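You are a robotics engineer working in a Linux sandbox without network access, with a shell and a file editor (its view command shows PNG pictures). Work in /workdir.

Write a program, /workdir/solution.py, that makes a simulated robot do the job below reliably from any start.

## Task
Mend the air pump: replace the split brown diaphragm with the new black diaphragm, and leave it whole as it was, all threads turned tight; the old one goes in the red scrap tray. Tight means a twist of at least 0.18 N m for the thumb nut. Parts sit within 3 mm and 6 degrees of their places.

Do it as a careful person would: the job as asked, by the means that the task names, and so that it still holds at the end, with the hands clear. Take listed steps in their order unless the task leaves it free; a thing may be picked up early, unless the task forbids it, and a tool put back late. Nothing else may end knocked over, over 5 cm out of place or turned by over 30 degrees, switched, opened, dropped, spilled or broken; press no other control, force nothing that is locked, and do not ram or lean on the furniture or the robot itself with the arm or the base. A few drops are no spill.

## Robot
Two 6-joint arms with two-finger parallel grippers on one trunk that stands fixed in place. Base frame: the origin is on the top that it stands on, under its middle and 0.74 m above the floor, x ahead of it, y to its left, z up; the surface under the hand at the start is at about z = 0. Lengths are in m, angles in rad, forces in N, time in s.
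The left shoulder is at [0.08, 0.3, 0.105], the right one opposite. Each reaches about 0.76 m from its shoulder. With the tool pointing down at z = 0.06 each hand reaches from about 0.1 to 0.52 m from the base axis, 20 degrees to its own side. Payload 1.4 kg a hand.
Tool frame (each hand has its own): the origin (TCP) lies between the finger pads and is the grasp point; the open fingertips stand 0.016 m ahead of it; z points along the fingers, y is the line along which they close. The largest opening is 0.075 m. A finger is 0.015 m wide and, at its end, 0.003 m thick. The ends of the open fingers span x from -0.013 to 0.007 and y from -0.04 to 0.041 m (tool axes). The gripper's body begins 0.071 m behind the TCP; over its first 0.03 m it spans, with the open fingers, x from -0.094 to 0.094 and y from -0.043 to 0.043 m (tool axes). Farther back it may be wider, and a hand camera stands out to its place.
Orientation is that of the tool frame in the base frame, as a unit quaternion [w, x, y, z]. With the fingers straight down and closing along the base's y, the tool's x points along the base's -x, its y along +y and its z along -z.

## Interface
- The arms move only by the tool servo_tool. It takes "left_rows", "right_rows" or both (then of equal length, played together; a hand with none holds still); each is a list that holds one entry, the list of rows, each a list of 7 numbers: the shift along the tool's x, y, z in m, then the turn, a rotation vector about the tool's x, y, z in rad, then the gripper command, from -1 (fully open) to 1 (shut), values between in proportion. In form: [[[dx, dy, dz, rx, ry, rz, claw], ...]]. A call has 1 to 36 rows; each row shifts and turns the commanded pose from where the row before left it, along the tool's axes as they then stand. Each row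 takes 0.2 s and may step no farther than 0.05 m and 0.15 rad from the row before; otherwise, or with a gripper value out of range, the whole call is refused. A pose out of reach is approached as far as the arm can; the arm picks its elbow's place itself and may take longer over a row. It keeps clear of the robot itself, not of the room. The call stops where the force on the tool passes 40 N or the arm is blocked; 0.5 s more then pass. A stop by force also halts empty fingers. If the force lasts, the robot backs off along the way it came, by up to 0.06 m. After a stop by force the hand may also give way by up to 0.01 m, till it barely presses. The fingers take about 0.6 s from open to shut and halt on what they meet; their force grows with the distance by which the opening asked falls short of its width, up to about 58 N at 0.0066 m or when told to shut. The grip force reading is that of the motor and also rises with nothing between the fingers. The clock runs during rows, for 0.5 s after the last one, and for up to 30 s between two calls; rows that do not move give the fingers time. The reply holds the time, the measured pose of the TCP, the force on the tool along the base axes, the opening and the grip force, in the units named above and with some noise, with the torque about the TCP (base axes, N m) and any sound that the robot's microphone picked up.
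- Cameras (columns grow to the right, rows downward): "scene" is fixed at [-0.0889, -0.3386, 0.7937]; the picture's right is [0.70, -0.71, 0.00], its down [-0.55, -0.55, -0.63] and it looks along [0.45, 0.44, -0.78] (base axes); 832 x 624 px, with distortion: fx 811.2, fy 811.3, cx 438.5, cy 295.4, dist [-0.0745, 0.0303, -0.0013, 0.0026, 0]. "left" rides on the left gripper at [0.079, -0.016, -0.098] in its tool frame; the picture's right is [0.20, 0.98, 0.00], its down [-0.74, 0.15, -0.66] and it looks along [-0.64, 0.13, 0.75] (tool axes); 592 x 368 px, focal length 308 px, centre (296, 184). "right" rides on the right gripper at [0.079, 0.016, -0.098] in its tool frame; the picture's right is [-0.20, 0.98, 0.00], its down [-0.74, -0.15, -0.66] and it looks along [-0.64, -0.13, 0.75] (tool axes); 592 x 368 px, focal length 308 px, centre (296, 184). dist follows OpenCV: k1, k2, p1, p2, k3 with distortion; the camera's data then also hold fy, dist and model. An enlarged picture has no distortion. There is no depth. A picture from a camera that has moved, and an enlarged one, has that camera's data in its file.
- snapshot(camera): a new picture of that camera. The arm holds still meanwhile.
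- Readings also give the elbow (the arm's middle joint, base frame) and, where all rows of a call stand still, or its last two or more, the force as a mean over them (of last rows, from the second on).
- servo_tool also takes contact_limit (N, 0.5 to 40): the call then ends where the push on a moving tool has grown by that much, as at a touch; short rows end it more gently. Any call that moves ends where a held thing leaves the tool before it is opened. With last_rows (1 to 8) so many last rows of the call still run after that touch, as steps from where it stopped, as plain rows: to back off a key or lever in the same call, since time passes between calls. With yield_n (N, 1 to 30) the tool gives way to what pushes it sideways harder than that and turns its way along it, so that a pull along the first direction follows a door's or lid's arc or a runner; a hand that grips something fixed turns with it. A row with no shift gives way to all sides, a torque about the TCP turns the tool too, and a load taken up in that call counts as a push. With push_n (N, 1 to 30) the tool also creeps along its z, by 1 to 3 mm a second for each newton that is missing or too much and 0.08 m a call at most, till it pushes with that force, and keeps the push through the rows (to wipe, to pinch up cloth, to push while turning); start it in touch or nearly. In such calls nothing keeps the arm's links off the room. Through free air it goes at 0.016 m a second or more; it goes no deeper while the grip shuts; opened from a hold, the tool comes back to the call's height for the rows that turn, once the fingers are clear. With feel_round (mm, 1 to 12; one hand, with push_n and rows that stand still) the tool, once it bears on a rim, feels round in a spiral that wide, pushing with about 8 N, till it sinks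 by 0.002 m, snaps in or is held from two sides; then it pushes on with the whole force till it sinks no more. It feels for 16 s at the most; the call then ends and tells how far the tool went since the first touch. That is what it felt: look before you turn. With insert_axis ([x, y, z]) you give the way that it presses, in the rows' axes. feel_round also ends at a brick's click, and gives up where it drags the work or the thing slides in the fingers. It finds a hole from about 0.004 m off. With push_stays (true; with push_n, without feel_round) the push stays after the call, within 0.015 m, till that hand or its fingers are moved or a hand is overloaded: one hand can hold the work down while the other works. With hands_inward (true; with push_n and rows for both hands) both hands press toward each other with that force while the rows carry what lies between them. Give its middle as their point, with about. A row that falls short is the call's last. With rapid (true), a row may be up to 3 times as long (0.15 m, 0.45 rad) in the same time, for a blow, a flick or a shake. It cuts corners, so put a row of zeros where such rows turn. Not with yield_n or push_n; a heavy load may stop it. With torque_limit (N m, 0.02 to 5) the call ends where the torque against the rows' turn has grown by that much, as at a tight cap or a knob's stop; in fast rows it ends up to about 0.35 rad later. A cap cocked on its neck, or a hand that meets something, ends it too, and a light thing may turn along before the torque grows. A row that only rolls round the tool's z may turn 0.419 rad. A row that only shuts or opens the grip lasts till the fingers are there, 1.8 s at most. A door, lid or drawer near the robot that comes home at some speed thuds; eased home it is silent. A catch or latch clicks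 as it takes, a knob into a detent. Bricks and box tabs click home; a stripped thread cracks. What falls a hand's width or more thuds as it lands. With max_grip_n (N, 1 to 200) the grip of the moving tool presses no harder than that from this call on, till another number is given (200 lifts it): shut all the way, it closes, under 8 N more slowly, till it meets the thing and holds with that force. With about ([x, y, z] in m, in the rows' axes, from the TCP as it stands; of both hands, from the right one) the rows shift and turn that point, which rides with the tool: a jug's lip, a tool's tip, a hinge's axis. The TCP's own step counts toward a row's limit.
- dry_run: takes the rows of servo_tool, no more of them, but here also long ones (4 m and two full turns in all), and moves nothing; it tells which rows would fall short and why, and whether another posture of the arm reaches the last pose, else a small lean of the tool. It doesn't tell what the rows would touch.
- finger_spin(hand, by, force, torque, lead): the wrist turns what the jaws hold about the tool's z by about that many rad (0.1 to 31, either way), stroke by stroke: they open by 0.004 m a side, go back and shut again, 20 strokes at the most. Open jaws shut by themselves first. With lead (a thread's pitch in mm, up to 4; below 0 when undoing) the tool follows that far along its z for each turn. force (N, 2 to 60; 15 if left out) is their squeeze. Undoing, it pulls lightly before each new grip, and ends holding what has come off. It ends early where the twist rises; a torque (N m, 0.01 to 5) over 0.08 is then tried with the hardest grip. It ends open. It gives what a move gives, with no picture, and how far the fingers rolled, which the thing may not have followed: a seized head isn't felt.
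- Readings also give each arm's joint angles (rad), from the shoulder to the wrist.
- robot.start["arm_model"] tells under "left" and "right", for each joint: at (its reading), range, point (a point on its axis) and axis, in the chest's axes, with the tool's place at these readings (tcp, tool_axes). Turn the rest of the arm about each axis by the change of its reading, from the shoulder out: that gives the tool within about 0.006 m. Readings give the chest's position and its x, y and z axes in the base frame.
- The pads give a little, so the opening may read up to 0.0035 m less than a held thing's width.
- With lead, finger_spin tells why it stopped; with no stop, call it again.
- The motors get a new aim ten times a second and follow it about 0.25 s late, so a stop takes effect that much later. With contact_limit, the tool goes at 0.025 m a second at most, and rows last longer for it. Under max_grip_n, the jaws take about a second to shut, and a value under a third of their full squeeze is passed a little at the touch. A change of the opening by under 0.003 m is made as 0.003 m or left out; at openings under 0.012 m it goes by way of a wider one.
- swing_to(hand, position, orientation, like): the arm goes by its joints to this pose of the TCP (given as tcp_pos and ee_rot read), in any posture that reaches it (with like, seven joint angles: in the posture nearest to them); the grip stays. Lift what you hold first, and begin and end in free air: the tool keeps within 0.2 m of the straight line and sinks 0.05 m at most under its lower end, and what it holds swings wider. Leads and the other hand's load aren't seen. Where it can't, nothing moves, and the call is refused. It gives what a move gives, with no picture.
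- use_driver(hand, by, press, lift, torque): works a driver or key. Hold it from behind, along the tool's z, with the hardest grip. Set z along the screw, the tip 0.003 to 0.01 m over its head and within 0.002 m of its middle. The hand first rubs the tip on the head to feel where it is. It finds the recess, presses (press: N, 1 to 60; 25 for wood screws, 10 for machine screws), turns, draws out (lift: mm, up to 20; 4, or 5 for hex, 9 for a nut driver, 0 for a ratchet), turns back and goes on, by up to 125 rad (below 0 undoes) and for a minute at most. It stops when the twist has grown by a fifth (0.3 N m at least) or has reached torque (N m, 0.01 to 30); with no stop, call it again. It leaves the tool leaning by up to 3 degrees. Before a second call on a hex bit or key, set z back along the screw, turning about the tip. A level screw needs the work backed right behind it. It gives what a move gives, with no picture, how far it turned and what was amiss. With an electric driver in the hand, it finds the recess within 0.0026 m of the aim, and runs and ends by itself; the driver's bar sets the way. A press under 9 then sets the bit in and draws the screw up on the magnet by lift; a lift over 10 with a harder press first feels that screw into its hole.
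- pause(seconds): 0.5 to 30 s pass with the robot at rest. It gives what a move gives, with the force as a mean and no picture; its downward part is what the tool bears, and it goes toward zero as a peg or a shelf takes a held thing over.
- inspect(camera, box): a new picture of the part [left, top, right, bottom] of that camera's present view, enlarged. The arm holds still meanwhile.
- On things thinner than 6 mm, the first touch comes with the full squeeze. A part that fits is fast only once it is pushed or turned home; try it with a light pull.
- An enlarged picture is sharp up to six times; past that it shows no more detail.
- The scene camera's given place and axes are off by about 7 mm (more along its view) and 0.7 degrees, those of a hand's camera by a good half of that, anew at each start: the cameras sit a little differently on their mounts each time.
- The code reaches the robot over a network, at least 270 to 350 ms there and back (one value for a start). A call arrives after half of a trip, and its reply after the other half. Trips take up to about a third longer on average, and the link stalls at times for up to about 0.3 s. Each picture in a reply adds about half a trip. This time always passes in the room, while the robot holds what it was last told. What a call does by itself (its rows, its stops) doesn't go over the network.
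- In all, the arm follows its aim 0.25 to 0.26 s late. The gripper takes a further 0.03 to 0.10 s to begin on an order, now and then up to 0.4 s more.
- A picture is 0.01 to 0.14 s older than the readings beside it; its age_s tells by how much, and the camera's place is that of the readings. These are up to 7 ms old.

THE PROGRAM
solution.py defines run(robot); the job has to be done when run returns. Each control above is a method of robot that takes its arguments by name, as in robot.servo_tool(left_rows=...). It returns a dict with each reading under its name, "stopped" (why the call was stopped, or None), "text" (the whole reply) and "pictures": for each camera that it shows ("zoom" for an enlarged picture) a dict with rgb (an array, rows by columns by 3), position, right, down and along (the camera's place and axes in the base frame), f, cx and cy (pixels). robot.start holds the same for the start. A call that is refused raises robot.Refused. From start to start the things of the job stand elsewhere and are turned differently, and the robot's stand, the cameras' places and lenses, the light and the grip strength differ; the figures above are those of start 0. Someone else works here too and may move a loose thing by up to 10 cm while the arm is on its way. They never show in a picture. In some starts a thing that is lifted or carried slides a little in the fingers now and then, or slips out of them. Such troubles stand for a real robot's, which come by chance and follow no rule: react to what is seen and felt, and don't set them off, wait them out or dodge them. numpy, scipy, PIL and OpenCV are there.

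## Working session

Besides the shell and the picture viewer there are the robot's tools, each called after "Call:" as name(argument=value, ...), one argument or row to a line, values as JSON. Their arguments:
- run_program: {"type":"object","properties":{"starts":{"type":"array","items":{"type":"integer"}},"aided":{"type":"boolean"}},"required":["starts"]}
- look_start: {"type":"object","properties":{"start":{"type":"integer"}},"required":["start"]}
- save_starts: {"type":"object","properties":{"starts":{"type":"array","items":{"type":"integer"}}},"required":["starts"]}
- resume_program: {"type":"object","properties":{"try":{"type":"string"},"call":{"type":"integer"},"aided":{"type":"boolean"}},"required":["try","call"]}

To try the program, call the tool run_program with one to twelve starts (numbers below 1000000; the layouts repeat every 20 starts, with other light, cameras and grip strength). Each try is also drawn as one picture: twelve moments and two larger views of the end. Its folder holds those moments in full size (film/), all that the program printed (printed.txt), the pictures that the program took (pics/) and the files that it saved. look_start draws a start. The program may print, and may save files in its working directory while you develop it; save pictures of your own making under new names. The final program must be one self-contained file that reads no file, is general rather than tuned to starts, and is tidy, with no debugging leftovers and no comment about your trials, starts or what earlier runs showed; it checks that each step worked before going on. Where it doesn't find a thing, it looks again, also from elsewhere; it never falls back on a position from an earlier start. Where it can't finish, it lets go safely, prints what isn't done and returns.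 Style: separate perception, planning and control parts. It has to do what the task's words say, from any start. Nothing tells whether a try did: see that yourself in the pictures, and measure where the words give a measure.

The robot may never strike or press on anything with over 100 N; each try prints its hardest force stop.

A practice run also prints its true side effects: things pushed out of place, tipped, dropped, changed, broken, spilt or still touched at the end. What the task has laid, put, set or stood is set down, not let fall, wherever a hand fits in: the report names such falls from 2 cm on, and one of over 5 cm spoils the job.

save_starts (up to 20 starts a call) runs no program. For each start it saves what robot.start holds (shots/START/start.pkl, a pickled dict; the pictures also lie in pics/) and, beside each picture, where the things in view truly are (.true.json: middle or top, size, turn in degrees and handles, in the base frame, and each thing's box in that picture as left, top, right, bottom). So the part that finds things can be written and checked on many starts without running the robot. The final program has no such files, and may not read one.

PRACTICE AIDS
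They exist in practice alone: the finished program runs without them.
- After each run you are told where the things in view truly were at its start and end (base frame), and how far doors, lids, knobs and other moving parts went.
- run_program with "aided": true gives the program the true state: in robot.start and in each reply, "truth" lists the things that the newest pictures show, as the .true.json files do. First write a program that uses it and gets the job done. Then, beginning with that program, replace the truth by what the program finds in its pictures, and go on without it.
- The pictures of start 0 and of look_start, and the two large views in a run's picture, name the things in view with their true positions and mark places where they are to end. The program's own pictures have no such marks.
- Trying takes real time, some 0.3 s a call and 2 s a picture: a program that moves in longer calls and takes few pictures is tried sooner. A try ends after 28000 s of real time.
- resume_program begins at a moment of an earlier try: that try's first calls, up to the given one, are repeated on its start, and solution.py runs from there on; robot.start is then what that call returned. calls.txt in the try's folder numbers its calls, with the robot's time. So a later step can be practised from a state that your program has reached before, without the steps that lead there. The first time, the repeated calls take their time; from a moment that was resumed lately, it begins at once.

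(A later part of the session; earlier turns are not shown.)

```bash
cd /workdir && cat src/47_two* src/50_hand* src/55_station*
```

```text
# ======================================================================================
# Planning: turning a nut, and holding the pump down while the other hand pulls
# ======================================================================================

@dataclass
class Strokes:
    """A grasp on a nut, and the headings between which the hand can turn it."""
    cost: float
    arm: Arm
    grasp: np.ndarray
    low: float
    high: float

    def tool(self, pose, heading):
        return flat(*pose[:3, 3], heading) @ inv(self.grasp)


def plan_strokes(arms, nut, bench, obstacles, current):
    seat, plans = bench.pump.pose @ nut.seat, []
    for arm, lean in product(arms, np.array([0, 4, 8, 12, 17, 22]) * DEG):
        body, grasp = gripper(arm.side, int((nut.kind.width + PLAY) / MM)), grasp_of(nut.kind, lean)

        def serves(heading):
            tool = flat(*seat[:3, 3], heading) @ inv(grasp)
            return min(arm.room(tool), arm.room(raised(tool, 0.025))) > 0 and headroom(body, tool, obstacles) > -1 * MM

        headings = arm.azimuth(seat[:3, 3]) + np.arange(-100, 101, 10) * DEG
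        run = max((list(run) for good, run in groupby(headings, serves) if good), key=len, default=[])
        if len(run) > 8:
            cost = lean / (10 * DEG) + (21 - len(run)) / 4 + 0.4 * (arm is not current)
            plans.append(Strokes(cost, arm, grasp, run[0], run[-1]))
    if not plans:
        raise Trouble(f"no hand can turn the {nut.name}")
    return min(plans, key=lambda plan: plan.cost)


PRESS_SPOTS = (12, 0, 22), (12, -13, 22), (12, 13, 22), (37, 0, 34), (-33, -18, 22), (-33, 18, 22)
PUMP_WEIGHT = 5.0


@dataclass
class Hold:
    """Shut fingertips on the chassis at a spot, given in the pump's frame."""
    arm: Arm
    spot: np.ndarray
    tool: np.ndarray

    @property
    def cost(self):
        return self.press_for(16) / 4 + np.arccos(-self.tool[2, 2]) / (30 * DEG)

    @cached_property
    def solid(self):
        return Solid(placed(gripper(self.arm.side, 0).shapes, self.tool), 0.012)

    def press_for(self, pull):
        """The force that keeps the chassis from tipping over any of its edges under a pull at the boss."""
        edges = np.array([(1, 0, 78), (-1, 0, 78), (0, 1, 28), (0, -1, 28)])
        boss, spot = (edges[:, 2] - edges[:, :2] @ xy for xy in ((-12, 0), self.spot[:2] / MM))
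        return ((pull * boss - PUMP_WEIGHT * edges[:, 2]) / spot).max()


def holds(arm, pump, obstacles):
    body, tips = gripper(arm.side, 0), np.array([(x, y, 16) for x in (-4.5, 5.5) for y in (-3, 3)]) * MM
    for spot, turn, lean, roll in product(np.array(PRESS_SPOTS) * MM, range(-60, 61, 20), (30, 42, 54, 66),
                                          (-105, -70, -35, 0, 35, 70, 105)):
        point = apply(pump, spot)
        R = pointing_down(ZERO, arm.azimuth(point) + turn * DEG, lean * DEG)[:3, :3] @ rot(UP * roll * DEG)
        corners = tips @ R.T
        tool = frame(R, point - np.r_[corners[:, :2].mean(0), corners[:, 2].min()])
        if apply(tool, body.points)[:, 2].min() > 0.02 and min(arm.room(tool), arm.room(raised(tool, 0.05))) > 0.05:
            if headroom(body, raised(tool, 4 * MM), obstacles) > 2.5 * MM:
                yield Hold(arm, spot, tool)


def pulls(arm, part, pose, board, obstacles):
    body = gripper(arm.side, int((part.kind.width + PLAY) / MM))
    for spun, lean in product(spins(part, pose), (0, 10, -10, 20, -20, 30)):
        grasp = grasp_of(part.kind, lean * DEG)
        tool = spun @ inv(grasp)
        if min(arm.room(tool), arm.room(raised(tool, 0.05))) > 0.03 and headroom(body, tool, obstacles) > 0:
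            yield Transfer(awkwardness(arm, tool, board), arm, grasp, Reach(0, spun, tool))


def plan_pulls(arms, bench):
    """Pairs of a hold on the chassis and a grasp on the old diaphragm that leave each other room, the best first."""
    part, pairs, ranked = bench.old, [], []
    for puller, holder in (arms, arms[::-1]):
        grasps = list(pulls(puller, part, bench.pose_of(part), bench.board, surroundings(bench, arms, part)))
        if grasps:
            pairs += product(holds(holder, bench.pump.pose, surroundings(bench, arms)), grasps)
    for hold, pull in sorted(pairs, key=lambda pair: pair[0].cost + pair[1].cost):
        cost, body = hold.cost + pull.cost, gripper(pull.arm.side, int((part.kind.width + PLAY) / MM))
        while ranked and ranked[0][0] < cost:
            yield ranked.pop(0)[1:]
        if norm(apply(hold.tool, (-0.03, 0, -0.09)) - apply(pull.pick.tool, (-0.03, 0, -0.09))) > 0.11:
            room = AMPLE
            for dz in (0, 0.02, 0.04):
                room = min(room, headroom(body, raised(pull.pick.tool, dz), [hold.solid])) if room > 4 * MM else room
            if room > 4 * MM:
                ranked = sorted(ranked + [(cost + max(0, 0.014 - room) / (4 * MM), hold, pull)], key=lambda entry: entry[0])
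    yield from (entry[1:] for entry in ranked)


# ======================================================================================
# Control: one hand
# ======================================================================================

class Hand(Arm):
    """Moves one hand by true poses, and looks with its camera."""

    def __init__(self, robot, side):
        super().__init__(side, robot.start)
        self.robot, self.reply = robot, robot.start
        self.claw, self.aim, self.heard = -1.0, None, ""
        self.given_mount, self.looks = inv(self.read) @ View(robot.start["pictures"][side]).given, 1
        self.mount, self.calibrated, self.grey = self.given_mount.copy(), False, np.float32([4.9, 0, 0])
        self.load, self.grasp, self.first_grasp, self.partner = None, None, None, None

    def reading(self, name):
        return np.array(self.reply[f"{self.side}_{name}"])

    @property
    def read(self):
        w, x, y, z = self.reading("ee_rot")
        return frame(Rotation.from_quat([x, y, z, w]).as_matrix(), self.reading("tcp_pos"))

    @property
    def pose(self):
        return self.error.true(self.read)

    @property
    def gap(self):
        return float(self.reading("finger_gap"))

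    @property
    def empty(self):
        return gripper(self.side, int(self.gap / MM))

    @property
    def body(self):
        return Solid(self.empty.shapes + placed(self.load.shapes, self.grasp)) if self.load else self.empty

    @property
    def clouds(self):
        """Points round each piece of the gripper, in the tool's frame."""
        return [edge_points([shape], 0.02) for shape in self.empty.shapes]

    def mask(self, view, tool, margin):
        """The pixels of this hand's view that the two grippers cover."""
        other = self.partner.pose
        return finger_mask(view, tool, self.gap, margin) | view.mask(apply(other, cloud) for cloud in self.partner.clouds)

    def picture(self):
        view = View(self.robot.snapshot(camera=self.side)["pictures"][self.side])
        view.gap = self.gap
        self.looks += 1
        scatter = difference(self.given_mount, inv(self.read) @ view.given)
        self.given_mount = nudged(self.given_mount, np.clip(scatter, -0.002, 0.002) / min(self.looks, 20))
        return view

    def look(self, board):
        """A picture whose pose is taken from the grid where that shows; the arm's model learns from it."""
        view = self.picture()
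        read = view.given @ inv(self.given_mount)
        tool = self.error.true(read)
        view.pose = tool @ self.mount
        view.covered = self.mask(view, tool, 3)
        lever = np.eye(6)
        lever[:3, 3:] = np.cross(np.eye(3), view.eye - tool[:3, 3]).T
        doubt = lever @ (self.error.doubt(read) + np.diag([1.5 * MM] * 3 + [0.008] * 3) ** 2) @ lever.T
        covariance = register(view, board, doubt, inv(self.mount)[:3, 3])
        if covariance is not None and not self.calibrated:
            self.calibrated = count_squares(view, board)
        if covariance is not None and self.calibrated and self.aim is None:
            self.error.learn(read, view.pose @ inv(self.mount), inv(lever) @ covariance @ inv(lever).T)
        view.tool = view.pose @ inv(self.mount)
        view.balance(board, self.grey)
        self.grey = view.grey
        if self.load:
            self.load.pose = view.tool @ self.grasp
        return view

    def close_up(self, view, points):
        """An enlarged picture of what lies round these points, posed like the view just taken."""
        uv = view.project(points)
        half = np.clip(0.65 * (np.ptp(uv, axis=0) / view.size).max(), 0.12, 0.5) * view.size
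        middle = np.clip((uv.min(0) + uv.max(0)) / 2, half, view.size - half)
        box = [int(value) for value in np.r_[middle - half, middle + half]]
        zoom = View(self.robot.inspect(camera=self.side, box=box)["pictures"]["zoom"])
        zoom.pose, zoom.grey = view.pose @ inv(view.given) @ zoom.given, view.grey
        zoom.covered = self.mask(zoom, view.tool, int(2 * zoom.f / view.f))
        return zoom

    def rows(self, reads, start=None, limits=(0.045, 0.14)):
        """Rows through poses as they read."""
        rows, here = [], self.read if start is None else start
        for read in reads:
            for pose in between(here, read, *limits):
                step = inv(here) @ pose
                rows.append([float(value) for value in (*step[:3, 3], *rotvec(step[:3, :3]), self.claw)])
                here = pose
        return rows

    def rows_along(self, legs, start=None):
        """Rows through legs of true poses, with a halt between the legs."""
        here, rows = self.read if start is None else start, []
        for leg in legs:
            reads = [self.error.read(pose) for pose in leg]
            rows += self.still(bool(rows)) + self.rows(reads, here)
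            here = reads[-1]
        return rows

    def still(self, count=1):
        return [[0.0] * 6 + [float(self.claw)]] * count

    def send(self, rows, **options):
        """Plays rows; returns why they were stopped, if they were."""
        for first in range(0, len(rows), 36):
            self.reply = self.robot.servo_tool(**{f"{self.side}_rows": [rows[first:first + 36]]}, **options)
            self.heard += " ".join(line for line in self.reply["text"].splitlines() if "heard" in line)
            if self.load and self.gap < 6 * MM:
                raise Lost(self.load, f"has slipped out of the {self.side} hand")
            if self.reply["stopped"]:
                return self.reply["stopped"]
        return None

    def follow(self, legs, tolerance=5 * MM):
        """Goes along legs of poses, corrects what is left beyond the tolerance and makes sure of being there."""
        target = legs[-1][-1]
        for _ in range(4):
            stopped = self.send(self.rows_along(legs))
            off = difference(self.pose, target)
            left = max(norm(off[:3]), 0.05 * norm(off[3:]))
            if stopped or left > 0.025:
                raise Trouble(f"the {self.side} hand was held up ({stopped or 'it fell short'})")
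            if left < tolerance:
                return
            legs = [between(self.pose, target, 0.01, 0.1)]
        if left > tolerance + 3 * MM:
            raise Trouble(f"the {self.side} hand does not get to its place")

    def move(self, target, tolerance=5 * MM, step=0.012):
        self.follow([between(self.pose, target, step, 0.1)], tolerance)

    def sink(self, depth, step=4 * MM):
        """Goes straight down, whether or not something stops the hand on the way."""
        self.send(self.rows_along([between(self.pose, raised(self.pose, -depth), step, 0.1)]))

    def turn(self, pivot, angle, rise=0.0, **options):
        """Turns about the vertical through a point in one quick stroke; returns why that was stopped, if it was."""
        start, shares = self.pose, np.linspace(0, 1, int(abs(angle) / (17 * DEG)) + 2)[1:]
        reads = [self.error.read(raised(about(pivot, UP * angle * share) @ start, rise * share)) for share in shares]
        return self.send(self.rows(reads, limits=(0.1, 0.4)), rapid=True, **options)

    def exert(self, force=ZERO, point=ZERO, at=None):
        """Loads the joints so that the tool, held where it is or at a read pose, exerts this force at a point."""
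        aim = self.kinematics.loaded(self.read if at is None else at, force, point)
        start, self.aim = self.read if self.aim is None else self.aim, aim
        return self.send(self.rows([aim], start, (8 * MM, 0.05)) + self.still(2))

    def relax(self):
        if self.aim is not None:
            self.exert()
            self.aim = None

    def open(self, gap):
        self.claw, self.load = 1 - 2 * min(gap, OPEN) / OPEN, None
        self.send(self.still())

    def shut(self, force):
        self.claw = 1.0
        self.send(self.still(), max_grip_n=force)


# ======================================================================================
# Control: getting the hands about, and keeping track of the things
# ======================================================================================

class Station:
    """The two hands and the scene camera at the bench."""

    def __init__(self, robot):
        self.robot, self.bench, self.scene_pose, self.current = robot, None, None, None
        self.hands = left, right = Hand(robot, "left"), Hand(robot, "right")
        left.partner, right.partner = right, left

    def obstacles(self, *left_out):
        held = [hand.load for hand in self.hands if hand.load]
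        return surroundings(self.bench, self.hands, *left_out, *held)

    def travel(self, hand, goal, tolerance=8 * MM):
        obstacles = self.obstacles() + [Solid(placed(hand.partner.body.shapes, hand.partner.pose), 0.015)]
        hand.follow(route(hand, hand.body, hand.pose, goal, obstacles), tolerance)

    def rest(self, hand):
        if norm(difference(hand.pose, rest_pose(hand))[:3]) > 0.04:
            self.travel(hand, rest_pose(hand), 0.02)

    def use(self, hand):
        """Gives a hand the bench to itself."""
        self.rest(hand.partner)
        self.current = hand
        if not hand.calibrated:
            self.calibrate(hand)

    def nearest_hand(self, point):
        return min(self.hands, key=lambda hand: norm(hand.base - point) - 0.1 * (hand is self.current) + 0.3 * bool(hand.load))

    def calibrate(self, hand):
        """Learns how the hand's camera sits, and where the hand is among the squares of the grid."""
        for tool in corner_vantages(hand, self.bench.board):
            self.travel(hand, tool, 0.02)
            views = []
            for gap in (20 * MM, 45 * MM, OPEN):
                hand.open(gap)
                views.append(hand.picture())
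            mount, support = fit_mount(views, hand.given_mount)
            if support > 0.4:
                hand.mount = mount
                hand.look(self.bench.board)
                if hand.calibrated:
                    return
        raise Trouble(f"the {hand.side} hand's camera does not make out the board")

    def overview(self):
        """A picture from the scene camera; the first one tells where the board lies."""
        view = View(self.robot.snapshot(camera="scene")["pictures"]["scene"])
        view.covered = view.mask(cloud for hand in self.hands for cloud in hand.limbs(hand.read) + [
            apply(hand.read, 1.15 * cloud) for cloud in hand.clouds])
        if self.bench is None:
            seen, support = find_board(view)
            if support < 0.3:
                raise Trouble("the board is not to be seen")
            self.bench = Bench(flat(*seen[:2, 3], 0, yaw_of(seen)))
            self.scene_pose = self.bench.board @ inv(seen) @ view.pose
        view.pose, board = self.scene_pose, self.bench.board
        register(view, board, np.diag([6 * MM] * 3 + [0.008] * 3) ** 2, apply(inv(view.pose), board[:3, 3]))
        view.balance(board, np.float32([4.9, 0, 0]))
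        self.scene_pose = view.pose
        return view

    def lookouts(self, point):
        """Views for a search round a point, from ever more places."""
        yield self.overview()
        for hand in self.hands:
            self.rest(hand)
        yield self.overview()
        spots = [apply(self.bench.board, [x, y, 0]) for x in (-0.26, -0.09, 0.09, 0.26) for y in (-0.15, 0.05)]
        for spot in [point * [1, 1, 0]] + sorted(spots, key=lambda spot: norm(spot - point)):
            hand = self.nearest_hand(spot)
            self.use(hand)
            for tool in two_sides(vantages(hand, spot, self.bench.board, self.obstacles())):
                self.travel(hand, tool)
                yield hand.look(self.bench.board)

    def find_lost(self):
        """Looks for the parts whose places are not known, till all are found."""
        bench = self.bench
        lost = [part for part in bench.parts[::-1] if part.lost]
        for view in self.lookouts(lost[0].pose[:3, 3]) if lost else ():
            for part in lost:
                sighting = search([view], part, bench)
                if sighting:
                    part.place(sighting.pose)
                    part.examined = False
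            lost = [part for part in lost if part.lost]
            if not lost:
                return
        if lost:
            raise Trouble(f"the {lost[0].name} cannot be found")

    def views(self, hand, points=None):
        view = hand.look(self.bench.board)
        return [view] if points is None else [view, hand.close_up(view, points)]

    def confirm(self, views, part):
        """Measures a loose part, or the pump, which should be where it was last seen."""
        sighting = best_of([Sighting(judges_of(views, part, self.bench), part.pose)])
        if sighting is None or not part.examined:
            sighting = best_of([sighting, search(views[:1], part, self.bench)])
        if sighting is None:
            raise Lost(part)
        self.update(part, sighting)

    def update(self, part, sighting):
        before = part.pose
        part.place(sighting.pose)
        part.examined |= bool(part.period)
        if norm(part.pose[:3, 3] - before[:3, 3]) > 0.012 or abs(tilt_of(part.pose) - tilt_of(before)) > 0.3:
            part.examined = False
            raise Trouble(f"the {part.name} has moved")

    def measure(self, views, part):
        """Measures a part where it lies, or where it sits on the pump."""
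        bench = self.bench
        if part.sits is None:
            return self.confirm(views, part)
        self.confirm(views, bench.pump)
        sighting = sight_seated(views, part, bench)
        if sighting is None:
            raise Lost(part)
        part.sits = inv(bench.pump.pose) @ sighting.pose

    def visit(self, part):
        """Takes a hand over a part and measures it."""
        point = self.bench.pose_of(part)[:3, 3]
        hand = self.nearest_hand(point)
        self.use(hand)
        self.travel(hand, two_sides(vantages(hand, point, self.bench.board, self.obstacles()))[0])
        self.measure(self.views(hand), part)
        return hand

    def examine(self, part):
        """Tells how a small round part lies, from close-ups from two sides."""
        hand, close_ups, seen = self.nearest_hand(part.pose[:3, 3]), [], []
        self.use(hand)
        for tool in two_sides(vantages(hand, part.pose[:3, 3], self.bench.board, self.obstacles(), 0.08)):
            self.travel(hand, tool)
            view = hand.look(self.bench.board)
            sighting = search([view], part, self.bench)
            if sighting is None:
                raise Lost(part)
            part.place(sighting.pose)
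            seen.append(apply(part.pose, part.kind.pinch))
            close_ups.append(hand.close_up(view, apply(part.pose, edge_points(part.shapes))))
        sighting = search(close_ups, part, self.bench) if norm(seen[0] - seen[-1]) < 0.02 else None
        if sighting is None:
            raise Trouble(f"the {part.name} has moved")
        part.place(sighting.pose)
        part.examined = True
```

```bash
cd /workdir && cat src/57_skills*
```

```text
# ======================================================================================
# Control: taking, setting down and fitting parts
# ======================================================================================

SLACK = 4 * MM  # how far above its place a part may be let go


class Handling(Station):

    def holder(self, part):
        return next((hand for hand in self.hands if hand.load is part), None)

    def approach(self, hand, part, tool):
        """Brings the open fingers round a part, from above and by sight, to about this pose."""
        bench, gap = self.bench, min(part.kind.width + PLAY, OPEN)
        anchor = bench.pose_of(part)

        def aim():
            pose = bench.pose_of(part)
            if part.period:
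                return pose @ inv(anchor) @ tool
            return flat(*(apply(pose, part.kind.pinch) - apply(anchor, part.kind.pinch))) @ tool

        if abs(hand.gap - gap) > 3 * MM:
            hand.open(gap)
        hover = lifted(hand, hand.body, tool, tool[2, 3] + 0.035)
        self.travel(hand, raised(tool, 0.03) if hover is None else hover)
        for height, tolerance in ((0.022, 2 * MM), (0, 1.5 * MM)):
            self.measure(self.views(hand), part)
            hand.move(raised(aim(), height), tolerance)
        self.measure(self.views(hand), part)
        if norm(difference(hand.pose, aim())[:3]) > 1.5 * MM:
            hand.move(aim(), 1.5 * MM)

    def grip(self, hand, part, force):
        hand.shut(force)
        if not 0.3 * part.kind.width < hand.gap < part.kind.width + 4 * MM:
            raise Trouble(f"the fingers have not got hold of the {part.name}")

    def take(self, hand, part, pose):
        """From now on the gripped part, which is at this pose, goes with the hand."""
        hand.load, hand.grasp = part, inv(hand.pose) @ pose
        hand.grasp[1, 3] -= apply(hand.grasp, part.kind.pinch)[1]
        hand.first_grasp = hand.grasp
        part.pose, part.sits = pose, None

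    def check_hold(self, hand, points=None):
        """Sees how the load sits in the fingers, and returns the views."""
        part = hand.load
        own = apply(hand.pose @ hand.grasp, edge_points(part.shapes))
        views = self.views(hand, None if points is None else np.r_[own, points])
        tool = views[0].tool
        steady, slipped = (sight_held(views, part, tool, hand.first_grasp, hand.gap, slip) for slip in (False, True))
        if slipped.good and slipped.found > 1.25 * steady.found:
            hand.grasp = hand.first_grasp = inv(tool) @ slipped.pose @ hand.first_grasp
        elif steady.good:
            hand.grasp = inv(tool) @ steady.pose @ hand.first_grasp
        part.pose = tool @ hand.grasp
        return views

    def pick(self, part, plan):
        hand, bench = plan.arm, self.bench
        self.use(hand)
        spin = inv(bench.pose_of(part)) @ plan.pick.pose
        self.approach(hand, part, plan.pick.tool)
        pose, rise = bench.pose_of(part) @ spin, 0.03 if part.sits is None else max(0.03, part.kind.rise)
        self.grip(hand, part, part.kind.grip)
        hand.look(bench.board)
        self.take(hand, part, pose)
        hand.move(raised(hand.pose, rise), step=6 * MM)
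        self.check_hold(hand)

    def set_down(self, hand, reach, rise):
        """Lowers the load till it stands, lets go and sees where it has come to lie."""
        part = hand.load
        self.travel(hand, raised(reach.tool, rise))
        view = self.check_hold(hand)[0]
        self.check_neighbours(view, part, reach.pose)
        tool = reach.pose @ inv(hand.grasp)
        if hand.room(tool) < -0.03 or headroom(hand.empty, raised(tool, SLACK), self.obstacles()) < -2 * MM:
            raise Trouble(f"the {part.name} has shifted in the fingers")
        hand.move(raised(tool, 6 * MM), 2 * MM)
        hand.sink(hand.pose[2, 3] - tool[2, 3] + 1.5 * MM)
        hand.open(part.kind.width + PLAY)
        part.place(reach.pose)
        part.examined = is_upright(reach.pose)
        hand.move(raised(tool, 0.03))
        if is_upright(reach.pose):
            self.confirm(self.views(hand), part)

    def check_neighbours(self, view, part, pose):
        """Makes sure that the tray is under a part that goes into it, and that any other place is still bare."""
        if self.bench.level(pose[:3, 3]) > BOARD_TOP:
            return self.confirm([view], self.bench.tray)
        patch = apply(pose, 1.2 * part.kind.footprint)
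        for other in self.bench.parts:
            if other is not part and other.sits is None and covers(view, other, patch, self.bench):
                sighting = search([view], other, self.bench)
                if sighting and norm(sighting.pose[:3, 3] - pose[:3, 3]) < 0.1:
                    self.update(other, sighting)

    def stand_up(self, part):
        """Turns a tilted round part toward upright, and moves it to where that can go on."""
        parkings = {hand: parking_goal(self.bench, part, [hand]) for hand in self.hands}
        self.bring(part, lambda hand, grasp: righting_goal(parkings[hand], part, grasp))

    def plan(self, part, goal_for):
        return plan_transfer(self.hands, part, goal_for, self.bench, self.obstacles(part), self.current)

    def reach_for(self, hand, goal):
        return choose(hand, hand.load, hand.grasp, goal.options, goal.rise, self.bench.board, self.obstacles(), SLACK)

    def bring(self, part, goal_for):
        """Takes a part, if it is not yet held, and sets it down at a goal."""
        if not self.holder(part):
            plan = self.plan(part, goal_for)
            if plan is None:
                raise Trouble(f"no hand can move the {part.name}")
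            self.pick(part, plan)
        hand = self.holder(part)
        goal = goal_for(hand, hand.grasp)
        reach = self.reach_for(hand, goal)
        if reach is None:
            raise Trouble(f"the {hand.side} hand has no place for the {part.name}")
        self.set_down(hand, reach, goal.rise)

    def park(self, part, shared=False):
        goals = {hand: parking_goal(self.bench, part, self.hands if shared else [hand]) for hand in self.hands}
        self.bring(part, lambda hand, grasp: goals[hand] if part.period else righting_goal(goals[hand], part, grasp))

    def fetch(self, part, goal_of):
        """Gets a part into a hand that can take it to a goal, by way of the other hand if need be."""
        for _ in range(12):
            hand, goal = self.holder(part), goal_of(self.bench, part)
            if hand:
                reach = self.reach_for(hand, goal)
                if reach:
                    return hand, reach, goal.rise
                self.park(part, shared=True)
            elif part.sits is None and not part.period and not part.examined:
                self.examine(part)
            elif not part.period and not is_upright(self.bench.pose_of(part)):
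                self.stand_up(part)
            elif plan := self.plan(part, lambda hand, grasp: goal):
                self.pick(part, plan)
            else:
                self.park(part, shared=True)
        raise Trouble(f"no hand can bring the {part.name} to its place")

    def line_up(self, hand, part, reach):
        """Holds the load just over its pins, and measures both; returns its seat in the pump's frame."""
        bench = self.bench
        seat = inv(bench.pump.pose) @ reach.pose
        for height in np.unique([max(part.kind.rise, part.kind.entry + 0.02), part.kind.entry + 0.012])[::-1]:
            tool = raised(bench.pump.pose @ seat, height) @ inv(hand.grasp)
            if height > part.kind.entry + 0.015:
                self.travel(hand, tool if hand.room(tool) > 0 else raised(reach.tool, part.kind.rise), 2 * MM)
            else:
                hand.move(tool, 1.5 * MM, 6 * MM)
            pins = apply(bench.pump.pose @ seat, part.kind.footprint + UP * part.kind.entry)
            views = self.check_hold(hand, pins)
            self.confirm(views, bench.pump)
            if part.kind is NUT:
                part.seat = sight_stud(views, part, bench)
                seat[:2, 3] = part.seat[:2, 3]
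        return seat

    def engage(self, hand, part, reach):
        """Sets the load on its pins, trying again beside the spot till it is seen to sink onto them."""
        seat, entry, pressed, touched = self.line_up(hand, part, reach), part.kind.entry, 0.0, False
        for _ in range(10):
            goal = self.bench.pump.pose @ seat
            off = difference(goal, part.pose)
            if off[2] < entry - 2 * MM and norm(off[:2]) < 2.5 * MM:
                return goal
            astray = norm(off[:2]) + abs(off[5]) * part.kind.footprint[:, 0].max() * 0.5 * bool(part.period)
            over = off[2] < entry + 5 * MM
            depth = entry - 4.5 * MM if over and (astray < 2 * MM or touched) else entry + 2.5 * MM
            top = max(entry + 5 * MM, off[2]) + pressed
            legs = [] if over and astray < 0.6 * MM and not touched else [[raised(goal, top) @ inv(hand.grasp)]]
            last = legs[0][0] if legs else hand.pose
            legs.append(between(last, raised(last, depth + pressed - (top if legs else off[2])), 1.2 * MM, 0.1))
            hand.send(hand.rows_along(legs))
            touched = depth < entry
            self.check_hold(hand) if touched and off[2] < entry + 1 * MM else hand.look(self.bench.board)
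            pressed = max(0.0, part.pose[2, 3] - goal[2, 3] - depth) if touched else 0.0
        hand.move(raised(hand.pose, 0.015))
        raise Trouble(f"the {part.name} does not go onto its pins")

    def let_go(self, hand, part):
        """Leaves the load on the pump."""
        hand.open(part.kind.width + PLAY)
        part.sits = part.seat
        hand.move(raised(hand.pose, 0.03))
        self.measure(self.views(hand, apply(self.bench.pose_of(part), edge_points(part.shapes))), part)
```

```bash
cd /workdir && cat src/60_job*; cat dev/80_dev.py dev/full.py build.sh
```

```text
# ======================================================================================
# Control: the job
# ======================================================================================

PITCH = 1 * MM
THREAD = 6 * MM  # how far a nut goes up before it is free
TIGHT = 0.18


def lift_of(part):
    """How far above its seat a part sits."""
    return part.sits[2, 3] - part.seat[2, 3]


def is_seated(part):
    if part.sits is None:
        return False
    off = difference(part.seat, part.sits)
    return np.abs(off[:3]).max() < 3 * MM and tilt_of(part.sits) < 10 * DEG and (not part.period or abs(off[5]) < 4 * DEG)


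class Job(Handling):

    def __init__(self, robot):
        super().__init__(robot)
        self.undone = {}

    def steps(self):
        bench = self.bench
        return ([(f"take off the {nut.name}", partial(self.take_off_nut, nut)) for nut in bench.nuts]
                + [("take off the cover", self.take_off_cover),
                   ("take out the lever", partial(self.set_aside, bench.lever)),
                   ("pull off the old diaphragm and put it in the scrap tray", self.scrap_old),
                   ("push on the new diaphragm", self.fit_new),
                   ("put back the lever", partial(self.put_back, bench.lever)),
                   ("put back the cover", partial(self.put_back, bench.cover))]
                + [(f"screw on and tighten the {nut.name}", partial(self.fit_nut, nut)) for nut in bench.nuts]
                + [("check the pump", self.inspect)])

    def survey(self):
        """Finds the board, and on it the pump, the tray and the new diaphragm."""
        if self.bench is None:
            self.overview()
        for hand in self.hands:
            self.rest(hand)
        self.find_lost()
        if not self.bench.new.examined:
            self.examine(self.bench.new)
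        self.visit(self.bench.pump)

    def set_aside(self, part):
        """Sees to it that a part is off the pump and lies in a free place."""
        if self.holder(part) or part.sits is not None:
            return self.park(part)
        if not part.period and not part.examined:
            self.examine(part)
        if parking_cost(self.bench, part, part.pose, ground_plan(self.bench, part)) == np.inf:
            self.park(part) if part.period or is_upright(part.pose) else self.stand_up(part)

    def strokes(self, nut, clockwise):
        """Stands the open fingers round the nut, ready for a stroke, over and over; yields the hand and its plan."""
        bench = self.bench
        plan = plan_strokes(self.hands, nut, bench, self.obstacles(nut), self.current)
        hand, start = plan.arm, plan.high if clockwise else plan.low
        self.use(hand)
        if norm(apply(hand.pose @ plan.grasp, ZERO) - bench.pose_of(nut)[:3, 3]) > 8 * MM:
            headings = np.linspace(plan.low, plan.high, 9)
            tools = [plan.tool(bench.pose_of(nut), heading) for heading in headings]
            self.approach(hand, nut, min(tools, key=lambda tool: awkwardness(hand, tool, bench.board)))
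        while True:
            pivot = bench.pose_of(nut)[:3, 3]
            middle = (plan.low + plan.high) / 2
            hand.turn(pivot, start - middle - wrap(yaw_of(hand.pose @ plan.grasp) - middle))
            hand.move(plan.tool(bench.pose_of(nut), start), 2 * MM)
            self.measure(self.views(hand), nut)
            tool = plan.tool(bench.pose_of(nut), start)
            if norm(difference(hand.pose, tool)[:3]) > 1.2 * MM:
                hand.move(tool, 1.5 * MM)
            yield hand, plan
            hand.open(nut.kind.width + PLAY)

    def unscrew(self, nut):
        stiff = nut not in self.undone
        for hand, plan in islice(self.strokes(nut, clockwise=False), 45):
            pivot, span = self.bench.pose_of(nut)[:3, 3], plan.high - plan.low
            self.grip(hand, nut, 58 if stiff else nut.kind.grip)
            if stiff:
                self.twist(hand, pivot, np.arange(1, 6) * 8 * DEG)
                span -= 40 * DEG
            stiff = bool(hand.turn(pivot, span, PITCH * span / (2 * np.pi), torque_limit=0.2))
            self.undone[nut] = self.undone.get(nut, 0.0) + PITCH * span / (2 * np.pi) * (not stiff)
            if self.undone[nut] > THREAD + 0.1 * MM and lift_of(nut) > THREAD - 2 * MM:
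                if self.lift_nut(hand, nut):
                    return
        raise Trouble(f"the {nut.name} does not come off")

    def lift_nut(self, hand, nut):
        """Draws the nut off its stud, unless the pump comes up with it."""
        bench, start, sits = self.bench, hand.pose, nut.sits
        position = (bench.pump.pose @ nut.seat)[:3, 3] + UP * THREAD
        self.take(hand, nut, flat(*position, yaw_of(start) + np.pi))
        hand.move(raised(start, 9 * MM), step=3 * MM)
        view = self.check_hold(hand)[0]
        if pump_stays_down(view, bench, nut):
            hand.move(raised(start, 0.018))
            return True
        hand.move(start, step=3 * MM)
        hand.load, nut.sits = None, sits
        return False

    def twist(self, hand, pivot, angles, enough=np.inf):
        """Turns the gripped nut slowly while pressing the pump down; returns the greatest twist that was felt."""
        start, point, felt = hand.read, apply(inv(hand.pose), pivot), 0.0
        hand.exert(-11 * UP, point, start)
        for angle in angles:
            hand.exert(-11 * UP, point, about(apply(start, point), UP * angle) @ start)
            felt = max(felt, -np.sign(angle) * hand.reading("wrist_torque")[2])
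            if felt > enough:
                break
        hand.relax()
        return felt

    def take_off_nut(self, nut):
        if nut.sits is not None:
            self.unscrew(nut)
        self.set_aside(nut)

    def take_off_cover(self):
        """With the cover off it shows which end of the pump is which."""
        bench = self.bench
        self.set_aside(bench.cover)
        hand = self.nearest_hand(bench.pump.pose[:3, 3])
        self.use(hand)
        self.travel(hand, two_sides(vantages(hand, bench.pump.pose[:3, 3], bench.board, self.obstacles()))[0])
        judges = judges_of(self.views(hand), bench.pump, bench)
        same, other = (Sighting(judges, bench.pump.pose @ flat(yaw=yaw)) for yaw in (0, np.pi))
        if best_of([same, other]) is other:
            bench.turn_round()
        self.measure([judges[0].view], bench.lever)

    def fits_both(self, hold, pull):
        """Asks the robot whether the two arms get to these poses, one after the other, without meeting."""
        ways = []
        for hand, tool in ((hold.arm, hold.tool), (pull.arm, pull.pick.tool)):
            swing = hand.swing(hand.pose, raised(tool, 0.05))
            poses = [swing[int(k)] for k in np.linspace(0, len(swing) - 1, 9)[1:]] + between(swing[-1], tool, 0.02, 1)
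            ways.append(hand.rows([hand.error.read(pose) for pose in poses], limits=(1, 3)))
        rows = {f"{hold.arm.side}_rows": [ways[0] + hold.arm.still(len(ways[1]))],
                f"{pull.arm.side}_rows": [pull.arm.still(len(ways[0])) + ways[1]]}
        return "short" not in self.robot.dry_run(**rows)["text"]

    def hold_down(self, hold):
        hand, pump = hold.arm, self.bench.pump
        relation = inv(pump.pose) @ hold.tool
        hand.shut(10)
        self.travel(hand, raised(hold.tool, 0.05))
        for height in (0.018, 5 * MM):
            views = self.views(hand)
            if Likeness(views[0], pump, [])(pump.pose)[1] > 0.4:
                self.confirm(views, pump)
            hand.move(raised(pump.pose @ relation, height), 2 * MM)
        hand.look(self.bench.board)
        hand.move(raised(pump.pose @ relation, 3 * MM), 1.5 * MM)
        hand.sink(5 * MM, 2 * MM)
        hand.exert(-5 * UP, UP * FINGERTIP)

    def pull_off(self):
        """One hand holds the chassis down while the other pulls the diaphragm off its boss."""
        bench, old = self.bench, self.bench.old
        for hand in self.hands:
            if not hand.calibrated:
                self.use(hand)
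                self.travel(hand, two_sides(vantages(hand, look_spot(hand, bench.pump), bench.board, self.obstacles()))[0])
                hand.look(bench.board)
        for hand in self.hands:
            self.rest(hand)
            hand.open(old.kind.width + PLAY)
        hold, pull = next((pair for pair in islice(plan_pulls(self.hands, bench), 80) if self.fits_both(*pair)), (None, None))
        if hold is None:
            raise Trouble("the two hands find no room at the pump")
        holder, puller = hold.arm, pull.arm
        spin, before = inv(bench.pose_of(old)) @ pull.pick.pose, bench.pump.pose
        self.hold_down(hold)
        self.current = puller
        self.approach(puller, old, bench.pump.pose @ inv(before) @ pull.pick.tool)
        self.grip(puller, old, 45)
        pose, start, held = bench.pose_of(old) @ spin, puller.read, holder.read
        puller.heard = ""
        for force in range(6, 27, 2):
            holder.exert(-np.clip(hold.press_for(force) + 5, 10, 28) * UP, UP * FINGERTIP, held)
            puller.exert(force * UP, UP * 10 * MM, start)
            if "pop" in puller.heard or puller.read[2, 3] - start[2, 3] > 7 * MM:
                break
        if "pop" not in puller.heard:
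            puller.exert(at=start)
            raise Trouble("the old diaphragm does not come off")
        puller.relax()
        self.take(puller, old, puller.pose @ inv(puller.error.true(start)) @ pose)
        holder.relax()
        puller.move(raised(puller.error.true(start), 0.045))
        self.rest(puller)
        holder.move(raised(holder.pose, 0.03))
        self.rest(holder)
        holder.open(OPEN)

    def scrap_old(self):
        bench, old = self.bench, self.bench.old
        if old.sits is not None:
            self.pull_off()
        if self.holder(old) or not lies_in_tray(bench, old):
            self.set_down(*self.fetch(old, tray_goal))
        if not lies_in_tray(bench, old):
            raise Trouble("the old diaphragm is not in the tray")

    def push_home(self, hand, part):
        """Presses on the diaphragm, ever harder, till it snaps on."""
        start, hand.heard = hand.read, ""
        point = apply(inv(hand.pose), part.pose[:3, 3])
        for force in range(8, 31, 3):
            hand.exert(-force * UP, point, start)
            if "snap" in hand.heard or start[2, 3] - hand.read[2, 3] > 7 * MM:
                break
        hand.relax()

    def fit_new(self):
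        new = self.bench.new
        if not is_seated(new):
            hand, reach, _ = self.fetch(new, seat_goal)
            self.engage(hand, new, reach)
            hand.shut(50)
            self.push_home(hand, new)
            self.let_go(hand, new)
        if not is_seated(new):
            raise Trouble("the new diaphragm is not home on its boss")

    def put_back(self, part):
        if not is_seated(part):
            hand, reach, _ = self.fetch(part, seat_goal)
            goal = self.engage(hand, part, reach)
            hand.sink(part.pose[2, 3] - goal[2, 3] + 2 * MM, 2 * MM)
            self.let_go(hand, part)
        if not is_seated(part):
            raise Trouble(f"the {part.name} does not sit in its place")

    def start_nut(self, nut):
        """Sets the nut on its stud and gives it as much of a turn as this grasp allows."""
        hand, reach, _ = self.fetch(nut, seat_goal)
        pivot = self.engage(hand, nut, reach)[:3, 3]
        angles = list(takewhile(lambda angle: hand.room(about(pivot, UP * angle) @ hand.pose) > 0, -np.arange(1, 13) * 15 * DEG))
        if angles:
            hand.turn(pivot, angles[-1], PITCH * angles[-1] / (2 * np.pi), torque_limit=0.15)
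        hand.open(nut.kind.width + PLAY)
        nut.sits = raised(nut.seat, THREAD)

    def fit_nut(self, nut):
        bench, idle, snug = self.bench, [], False
        if nut.sits is None:
            self.start_nut(nut)
        for hand, plan in islice(self.strokes(nut, clockwise=True), 45):
            pivot, span = bench.pose_of(nut)[:3, 3], plan.high - plan.low
            if snug and lift_of(nut) < 2.2 * MM:
                self.grip(hand, nut, 58)
                friction = np.median(idle) if idle else 0.06
                twist = self.twist(hand, pivot, -np.arange(2, 22) * 3 * DEG, friction + TIGHT + 0.1) - friction
                if twist > TIGHT + 0.05:
                    hand.open(nut.kind.width + PLAY)
                    return hand.move(raised(hand.pose, 0.025))
                snug = twist > 0.08
            else:
                self.grip(hand, nut, nut.kind.grip)
                snug = bool(hand.turn(pivot, -span, -PITCH * span / (2 * np.pi), torque_limit=0.15))
                idle += [hand.reading("wrist_torque")[2]] * (not snug and lift_of(nut) > 2.2 * MM)
        raise Trouble(f"the {nut.name} does not get tight")

    def inspect(self):
        for part in (*self.bench.nuts, self.bench.cover):
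            self.visit(part)
            if not is_seated(part):
                raise Trouble(f"the {part.name} does not sit in its place")

    def make_safe(self, trouble):
        """Takes all force off the work, lets go of what cannot be carried and lifts the hands clear."""
        for hand in self.hands:
            hand.relax()
        lost = trouble.part if isinstance(trouble, Lost) else None
        for hand in sorted(self.hands, key=lambda hand: hand is not self.current):
            if hand.load is lost:
                hand.load = None
            if hand.claw == 1 and not hand.load and hand.gap > 6 * MM:
                hand.open(hand.gap + PLAY)
            clear = lifted(hand, hand.body, raised(hand.pose, 0), CRUISE)
            if clear is not None and clear[2, 3] > hand.pose[2, 3] + 5 * MM:
                hand.send(hand.rows_along([between(hand.pose, clear, 0.01, 0.1)]))
        if lost:
            lost.pose, lost.sits, lost.lost = self.bench.pose_of(lost), None, True

    def attempt(self, step):
        """Tries a step till it has worked, finding again what has gone astray."""
        trouble = None
        for _ in range(8):
            try:
                if trouble:
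                    self.make_safe(trouble)
                    self.find_lost()
                return step()
            except Trouble as caught:
                trouble = caught
                print(f"Trouble: {trouble}.")
        raise trouble

    def finish(self):
        for hand in self.hands:
            if hand.load:
                self.attempt(partial(self.park, hand.load))
        for hand in self.hands:
            self.rest(hand)


def run(robot):
    job = Job(robot)
    job.attempt(job.survey)
    steps = job.steps()
    try:
        while steps:
            job.attempt(steps[0][1])
            steps.pop(0)
    except Trouble as trouble:
        job.make_safe(trouble)
        print(f"Not done: {'; '.join(name for name, _ in steps)}.")
    job.finish()


# ---------------------------------------------------------------- dev only
import copyreg, pickle, time, os, sys, traceback
np.set_printoptions(precision=2, suppress=True, linewidth=200)
SC=np.array([1e3,1e3,1e3,57.3,57.3,57.3])
def pad(): print('.'+' '*2500+'.')
def ypr(T): return np.round(Rotation.from_matrix(T[:3,:3]@np.diag([-1.,1,-1])).as_euler('ZYX',degrees=True),1)
def ps(T): return f"({T[0,3]*1e3:.1f},{T[1,3]*1e3:.1f},{T[2,3]*1e3:.1f}) y{yaw_of(T)/DEG:.1f} t{tilt_of(T)/DEG:.1f}"
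class G: n=0; t=0; depth=0; truth=None; events=[]; t0=time.time(); out=open('trace.txt','w'); last=None
def say(*a): print(f"{G.n:4d} {'  '*G.depth}"+' '.join(str(x) for x in a),file=G.out,flush=True)
def extra(r): return [l[:260] for l in r['text'].split('\n') if not l.startswith(('left_','right_','time','chest','left joints','right joints'))]
class Counting:
    def __init__(s,robot): s.__dict__.update(robot=robot,start=robot.start,Refused=robot.Refused)
    def __getattr__(s,k):
        f=getattr(s.robot,k)
        def g(*a,**kw):
            G.n+=1; r=f(*a,**kw); G.last=r
            if k=='servo_tool':
                side='left' if 'left_rows' in kw else 'right'; x=extra(r)
                say(f"> {side[0]} {len(kw[side+'_rows'][0])}r",*[f'{a}={b}' for a,b in kw.items() if 'rows' not in a],np.round(np.array(r[side+'_tcp_pos'])*1e3,1),'F',np.array(r[side+'_ft_force']),'Mz',r[side+'_wrist_torque'][2],'gap',round(r[side+'_finger_gap']*1e3,1),r['stopped'] or '',x or '')
            elif k=='dry_run': say('> dry',r['text'][:110])
            if r.get('truth'): G.truth=r['truth']
            return r
        return g
def desc(x):
    if isinstance(x,Part): return x.name
    if isinstance(x,Hand): return x.side
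    if isinstance(x,np.ndarray) and x.shape==(4,4): return ps(x)
    if isinstance(x,Sighting): return f"L{x.likeness:.2f} S{x.support:.2f} n{x.found:.0f} v{x.shown:.2f} {'' if x.good else 'BAD '}{ps(x.pose)}"
    if isinstance(x,(bool,float,int,str,type(None),np.floating,np.bool_)): return str(x)[:8]
    if isinstance(x,Reach): return f'reach c{x.cost:.1f} {ps(x.pose)} tool{ypr(x.tool)}'
    if isinstance(x,Transfer): return f'transfer {x.arm.side} c{x.cost:.1f} {desc(x.pick)}'
    if isinstance(x,Strokes): return f'strokes {x.arm.side} c{x.cost:.1f} {x.low/DEG:.0f}..{x.high/DEG:.0f} lean{np.arccos(-x.grasp[2,2])/DEG:.0f}'
    if isinstance(x,Hold): return f'hold {x.arm.side} {x.spot*1e3} {ypr(x.tool)}'
    return ''
def trace(owner,name,enter=True):
    f=globals()[name] if owner is None else getattr(owner,name)
    def g(*a,**k):
        args=' '.join(d for d in map(desc,a) if d); t=time.process_time()
        if enter: say(name,args)
        G.depth+=1
        try: r=f(*a,**k)
        finally: G.depth-=1
        if not enter or desc(r) not in('','None'): say('=' if enter else name,'' if enter else args,'->',desc(r),f'[{time.process_time()-t:.1f}s]' if time.process_time()-t>1 else '')
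        return r
    globals().__setitem__(name,g) if owner is None else setattr(owner,name,g)
for n in 'calibrate find_lost visit examine approach pick set_down stand_up park fetch line_up engage let_go unscrew lift_nut twist hold_down pull_off push_home start_nut make_safe'.split():
    trace(next(c for c in (Station,Handling,Job) if n in c.__dict__),n)
for n in 'search plan_strokes plan_transfer pump_stays_down count_squares'.split(): trace(None,n,False)
trace(Handling,'reach_for',False); trace(Job,'fits_both',False)
def tag(v): v.n=G.n; return v
def vmeta(v): return dict(n=v.n,f=v.f,centre=v.centre,given=v.given,pose=v.pose,grey=v.grey,registered=v.registered,covered=cv2.imencode('.png',v.covered)[1],tool=getattr(v,'tool',None))
def snap(bench): return dict(board=bench.board,parts=[dict(pose=p.pose,sits=p.sits,seat=p.seat,lost=p.lost,examined=p.examined) for p in bench.parts])
def record(kind,views,part,bench,**more):
    with open('events.pkl','ab') as f: pickle.dump(dict(kind=kind,views=[vmeta(v) for v in views],part=part.name,bench=bench and snap(bench),truth=G.truth,**more),f)
_look,_close,_over,_confirm,_search,_seated,_held,_mount=Hand.look,Hand.close_up,Station.overview,Station.confirm,search,sight_seated,sight_held,fit_mount
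def look(h,board):
    before=h.pose; v=tag(_look(h,board)); say('look',h.side,'' if v.registered else 'UNREG',np.round(v.tool[:3,3]*1e3,1),ypr(v.tool),'innov',np.round(difference(before,v.tool)*SC,1),'grey',v.grey); return v
def overview(s): v=tag(_over(s)); say('overview',v.registered,ps(s.bench.board),v.grey); return v
def confirm(s,views,part):
    record('confirm',views,part,s.bench); x=Sighting(judges_of(views,part,s.bench),part.pose); say('confirm',part.name,desc(x),'d',np.round(difference(part.pose,x.pose)*SC,1)[[0,1,5]]); return _confirm(s,views,part)
def search(views,part,bench): record('search',views,part,bench); return _search(views,part,bench)
def sight_seated(views,part,bench):
    record('seated',views,part,bench); r=_seated(views,part,bench)
    say('seated',part.name,*([f"L{r.likeness:.2f} S{r.support:.2f} n{r.found:.0f}",np.round(difference(part.seat,inv(bench.pump.pose)@r.pose)*SC,1)] if r else ['NONE']))
    return r
def sight_held(views,part,tool,grasp,gap,slipped):
    if not slipped: record('held',views,part,None,tool=tool,grasp=grasp,gap=gap)
    r=_held(views,part,tool,grasp,gap,slipped); d=np.round(difference(np.eye(4),inv(tool)@r.pose)*SC,1)[[0,1,2,4]]; t=f"L{r.likeness:.2f} S{r.support:.2f} n{r.found:.0f}{'' if r.good else ' BAD'} {d}"
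    if slipped: say('held',part.name,f'gap{gap*1e3:.1f}',np.round(grasp[:3,3]*1e3,1),G.steady,'| slip',t)
    G.steady=t; return r
_stud=sight_stud
def sight_stud(views,nut,bench):
    record('stud',views,nut,bench); r=_stud(views,nut,bench); say('stud',r[:3,3]*1e3,'same' if r is nut.seat else ''); return r
def fit_mount(views,given): r=_mount(views,given); say('mount',r[0][:3,3]*1e3,given[:3,3]*1e3,round(r[1],2)); return r
Hand.look,Hand.close_up,Station.overview,Station.confirm=look,(lambda h,v,p: tag(_close(h,v,p))),overview,confirm
class P(pickle.Pickler):
    def persistent_id(s,o):
        if isinstance(o,type) and globals().get(o.__name__) is o and o.__module__==P.__module__: return o.__name__
        if isinstance(o,Kind): return next(k for k,v in globals().items() if v is o)
    def reducer_override(s,o):
        if type(o).__module__==P.__module__ and not isinstance(o,type) and hasattr(o,'__dict__'): return copyreg._reconstructor,(type(o),object,None),o.__dict__
        return NotImplemented
def checkpoint(job,k):
    robot=job.robot; job.robot=None
    for h in job.hands: h.robot=None; h.reply={a:b for a,b in h.reply.items() if a!='pictures'}
    P(open(f'step{k}.ck','wb')).dump((G.n,job)); job.robot=robot
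    for h in job.hands: h.robot=robot
def main(robot,resume=None,stop=99,hook=None):
    robot=Counting(robot); k=0
    try:
        if resume:
            G.n,job=load(resume); job.robot=robot; k=int(resume.split('step')[1][:-3])
            for h in job.hands: h.robot=robot
        else: job=Job(robot); job.attempt(job.survey)
        steps=job.steps()
        try:
            while k<min(len(steps),stop):
                checkpoint(job,k); say('=== STEP',k,steps[k][0],f'real {time.time()-G.t0:.0f}s cpu {time.process_time():.0f}s'); job.attempt(steps[k][1]); k+=1
            checkpoint(job,k)
        except Trouble as trouble: say('GAVE UP',trouble); print('GAVE UP at',k); job.make_safe(trouble)
        job.finish(); say('=== END',k,f'real {time.time()-G.t0:.0f}s cpu {time.process_time():.0f}s')
    except Exception: say('CRASH',traceback.format_exc()); print('CRASH')
    pad()
_print=print
def print(*a,**k):
    if 'file' not in k and a and str(a[0]).startswith('Trouble'): say('!!!',*a)
    _print(*a,**k)
def load(path):
    class U(pickle.Unpickler):
        def persistent_load(s,n): return globals()[n]
    return U(open(path,'rb')).load()
def run(robot): main(robot)
#!/bin/bash
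# ./build.sh            -> final solution.py from src/
# ./build.sh dev/x.py.. -> src + dev extras
cd /workdir
if [ $# -eq 0 ]; then cat src/*.py > solution.py; else cat src/*.py dev/80_dev.py "$@" > solution.py; fi
python3 -c "import ast;ast.parse(open('solution.py').read())" && wc -l solution.py
```

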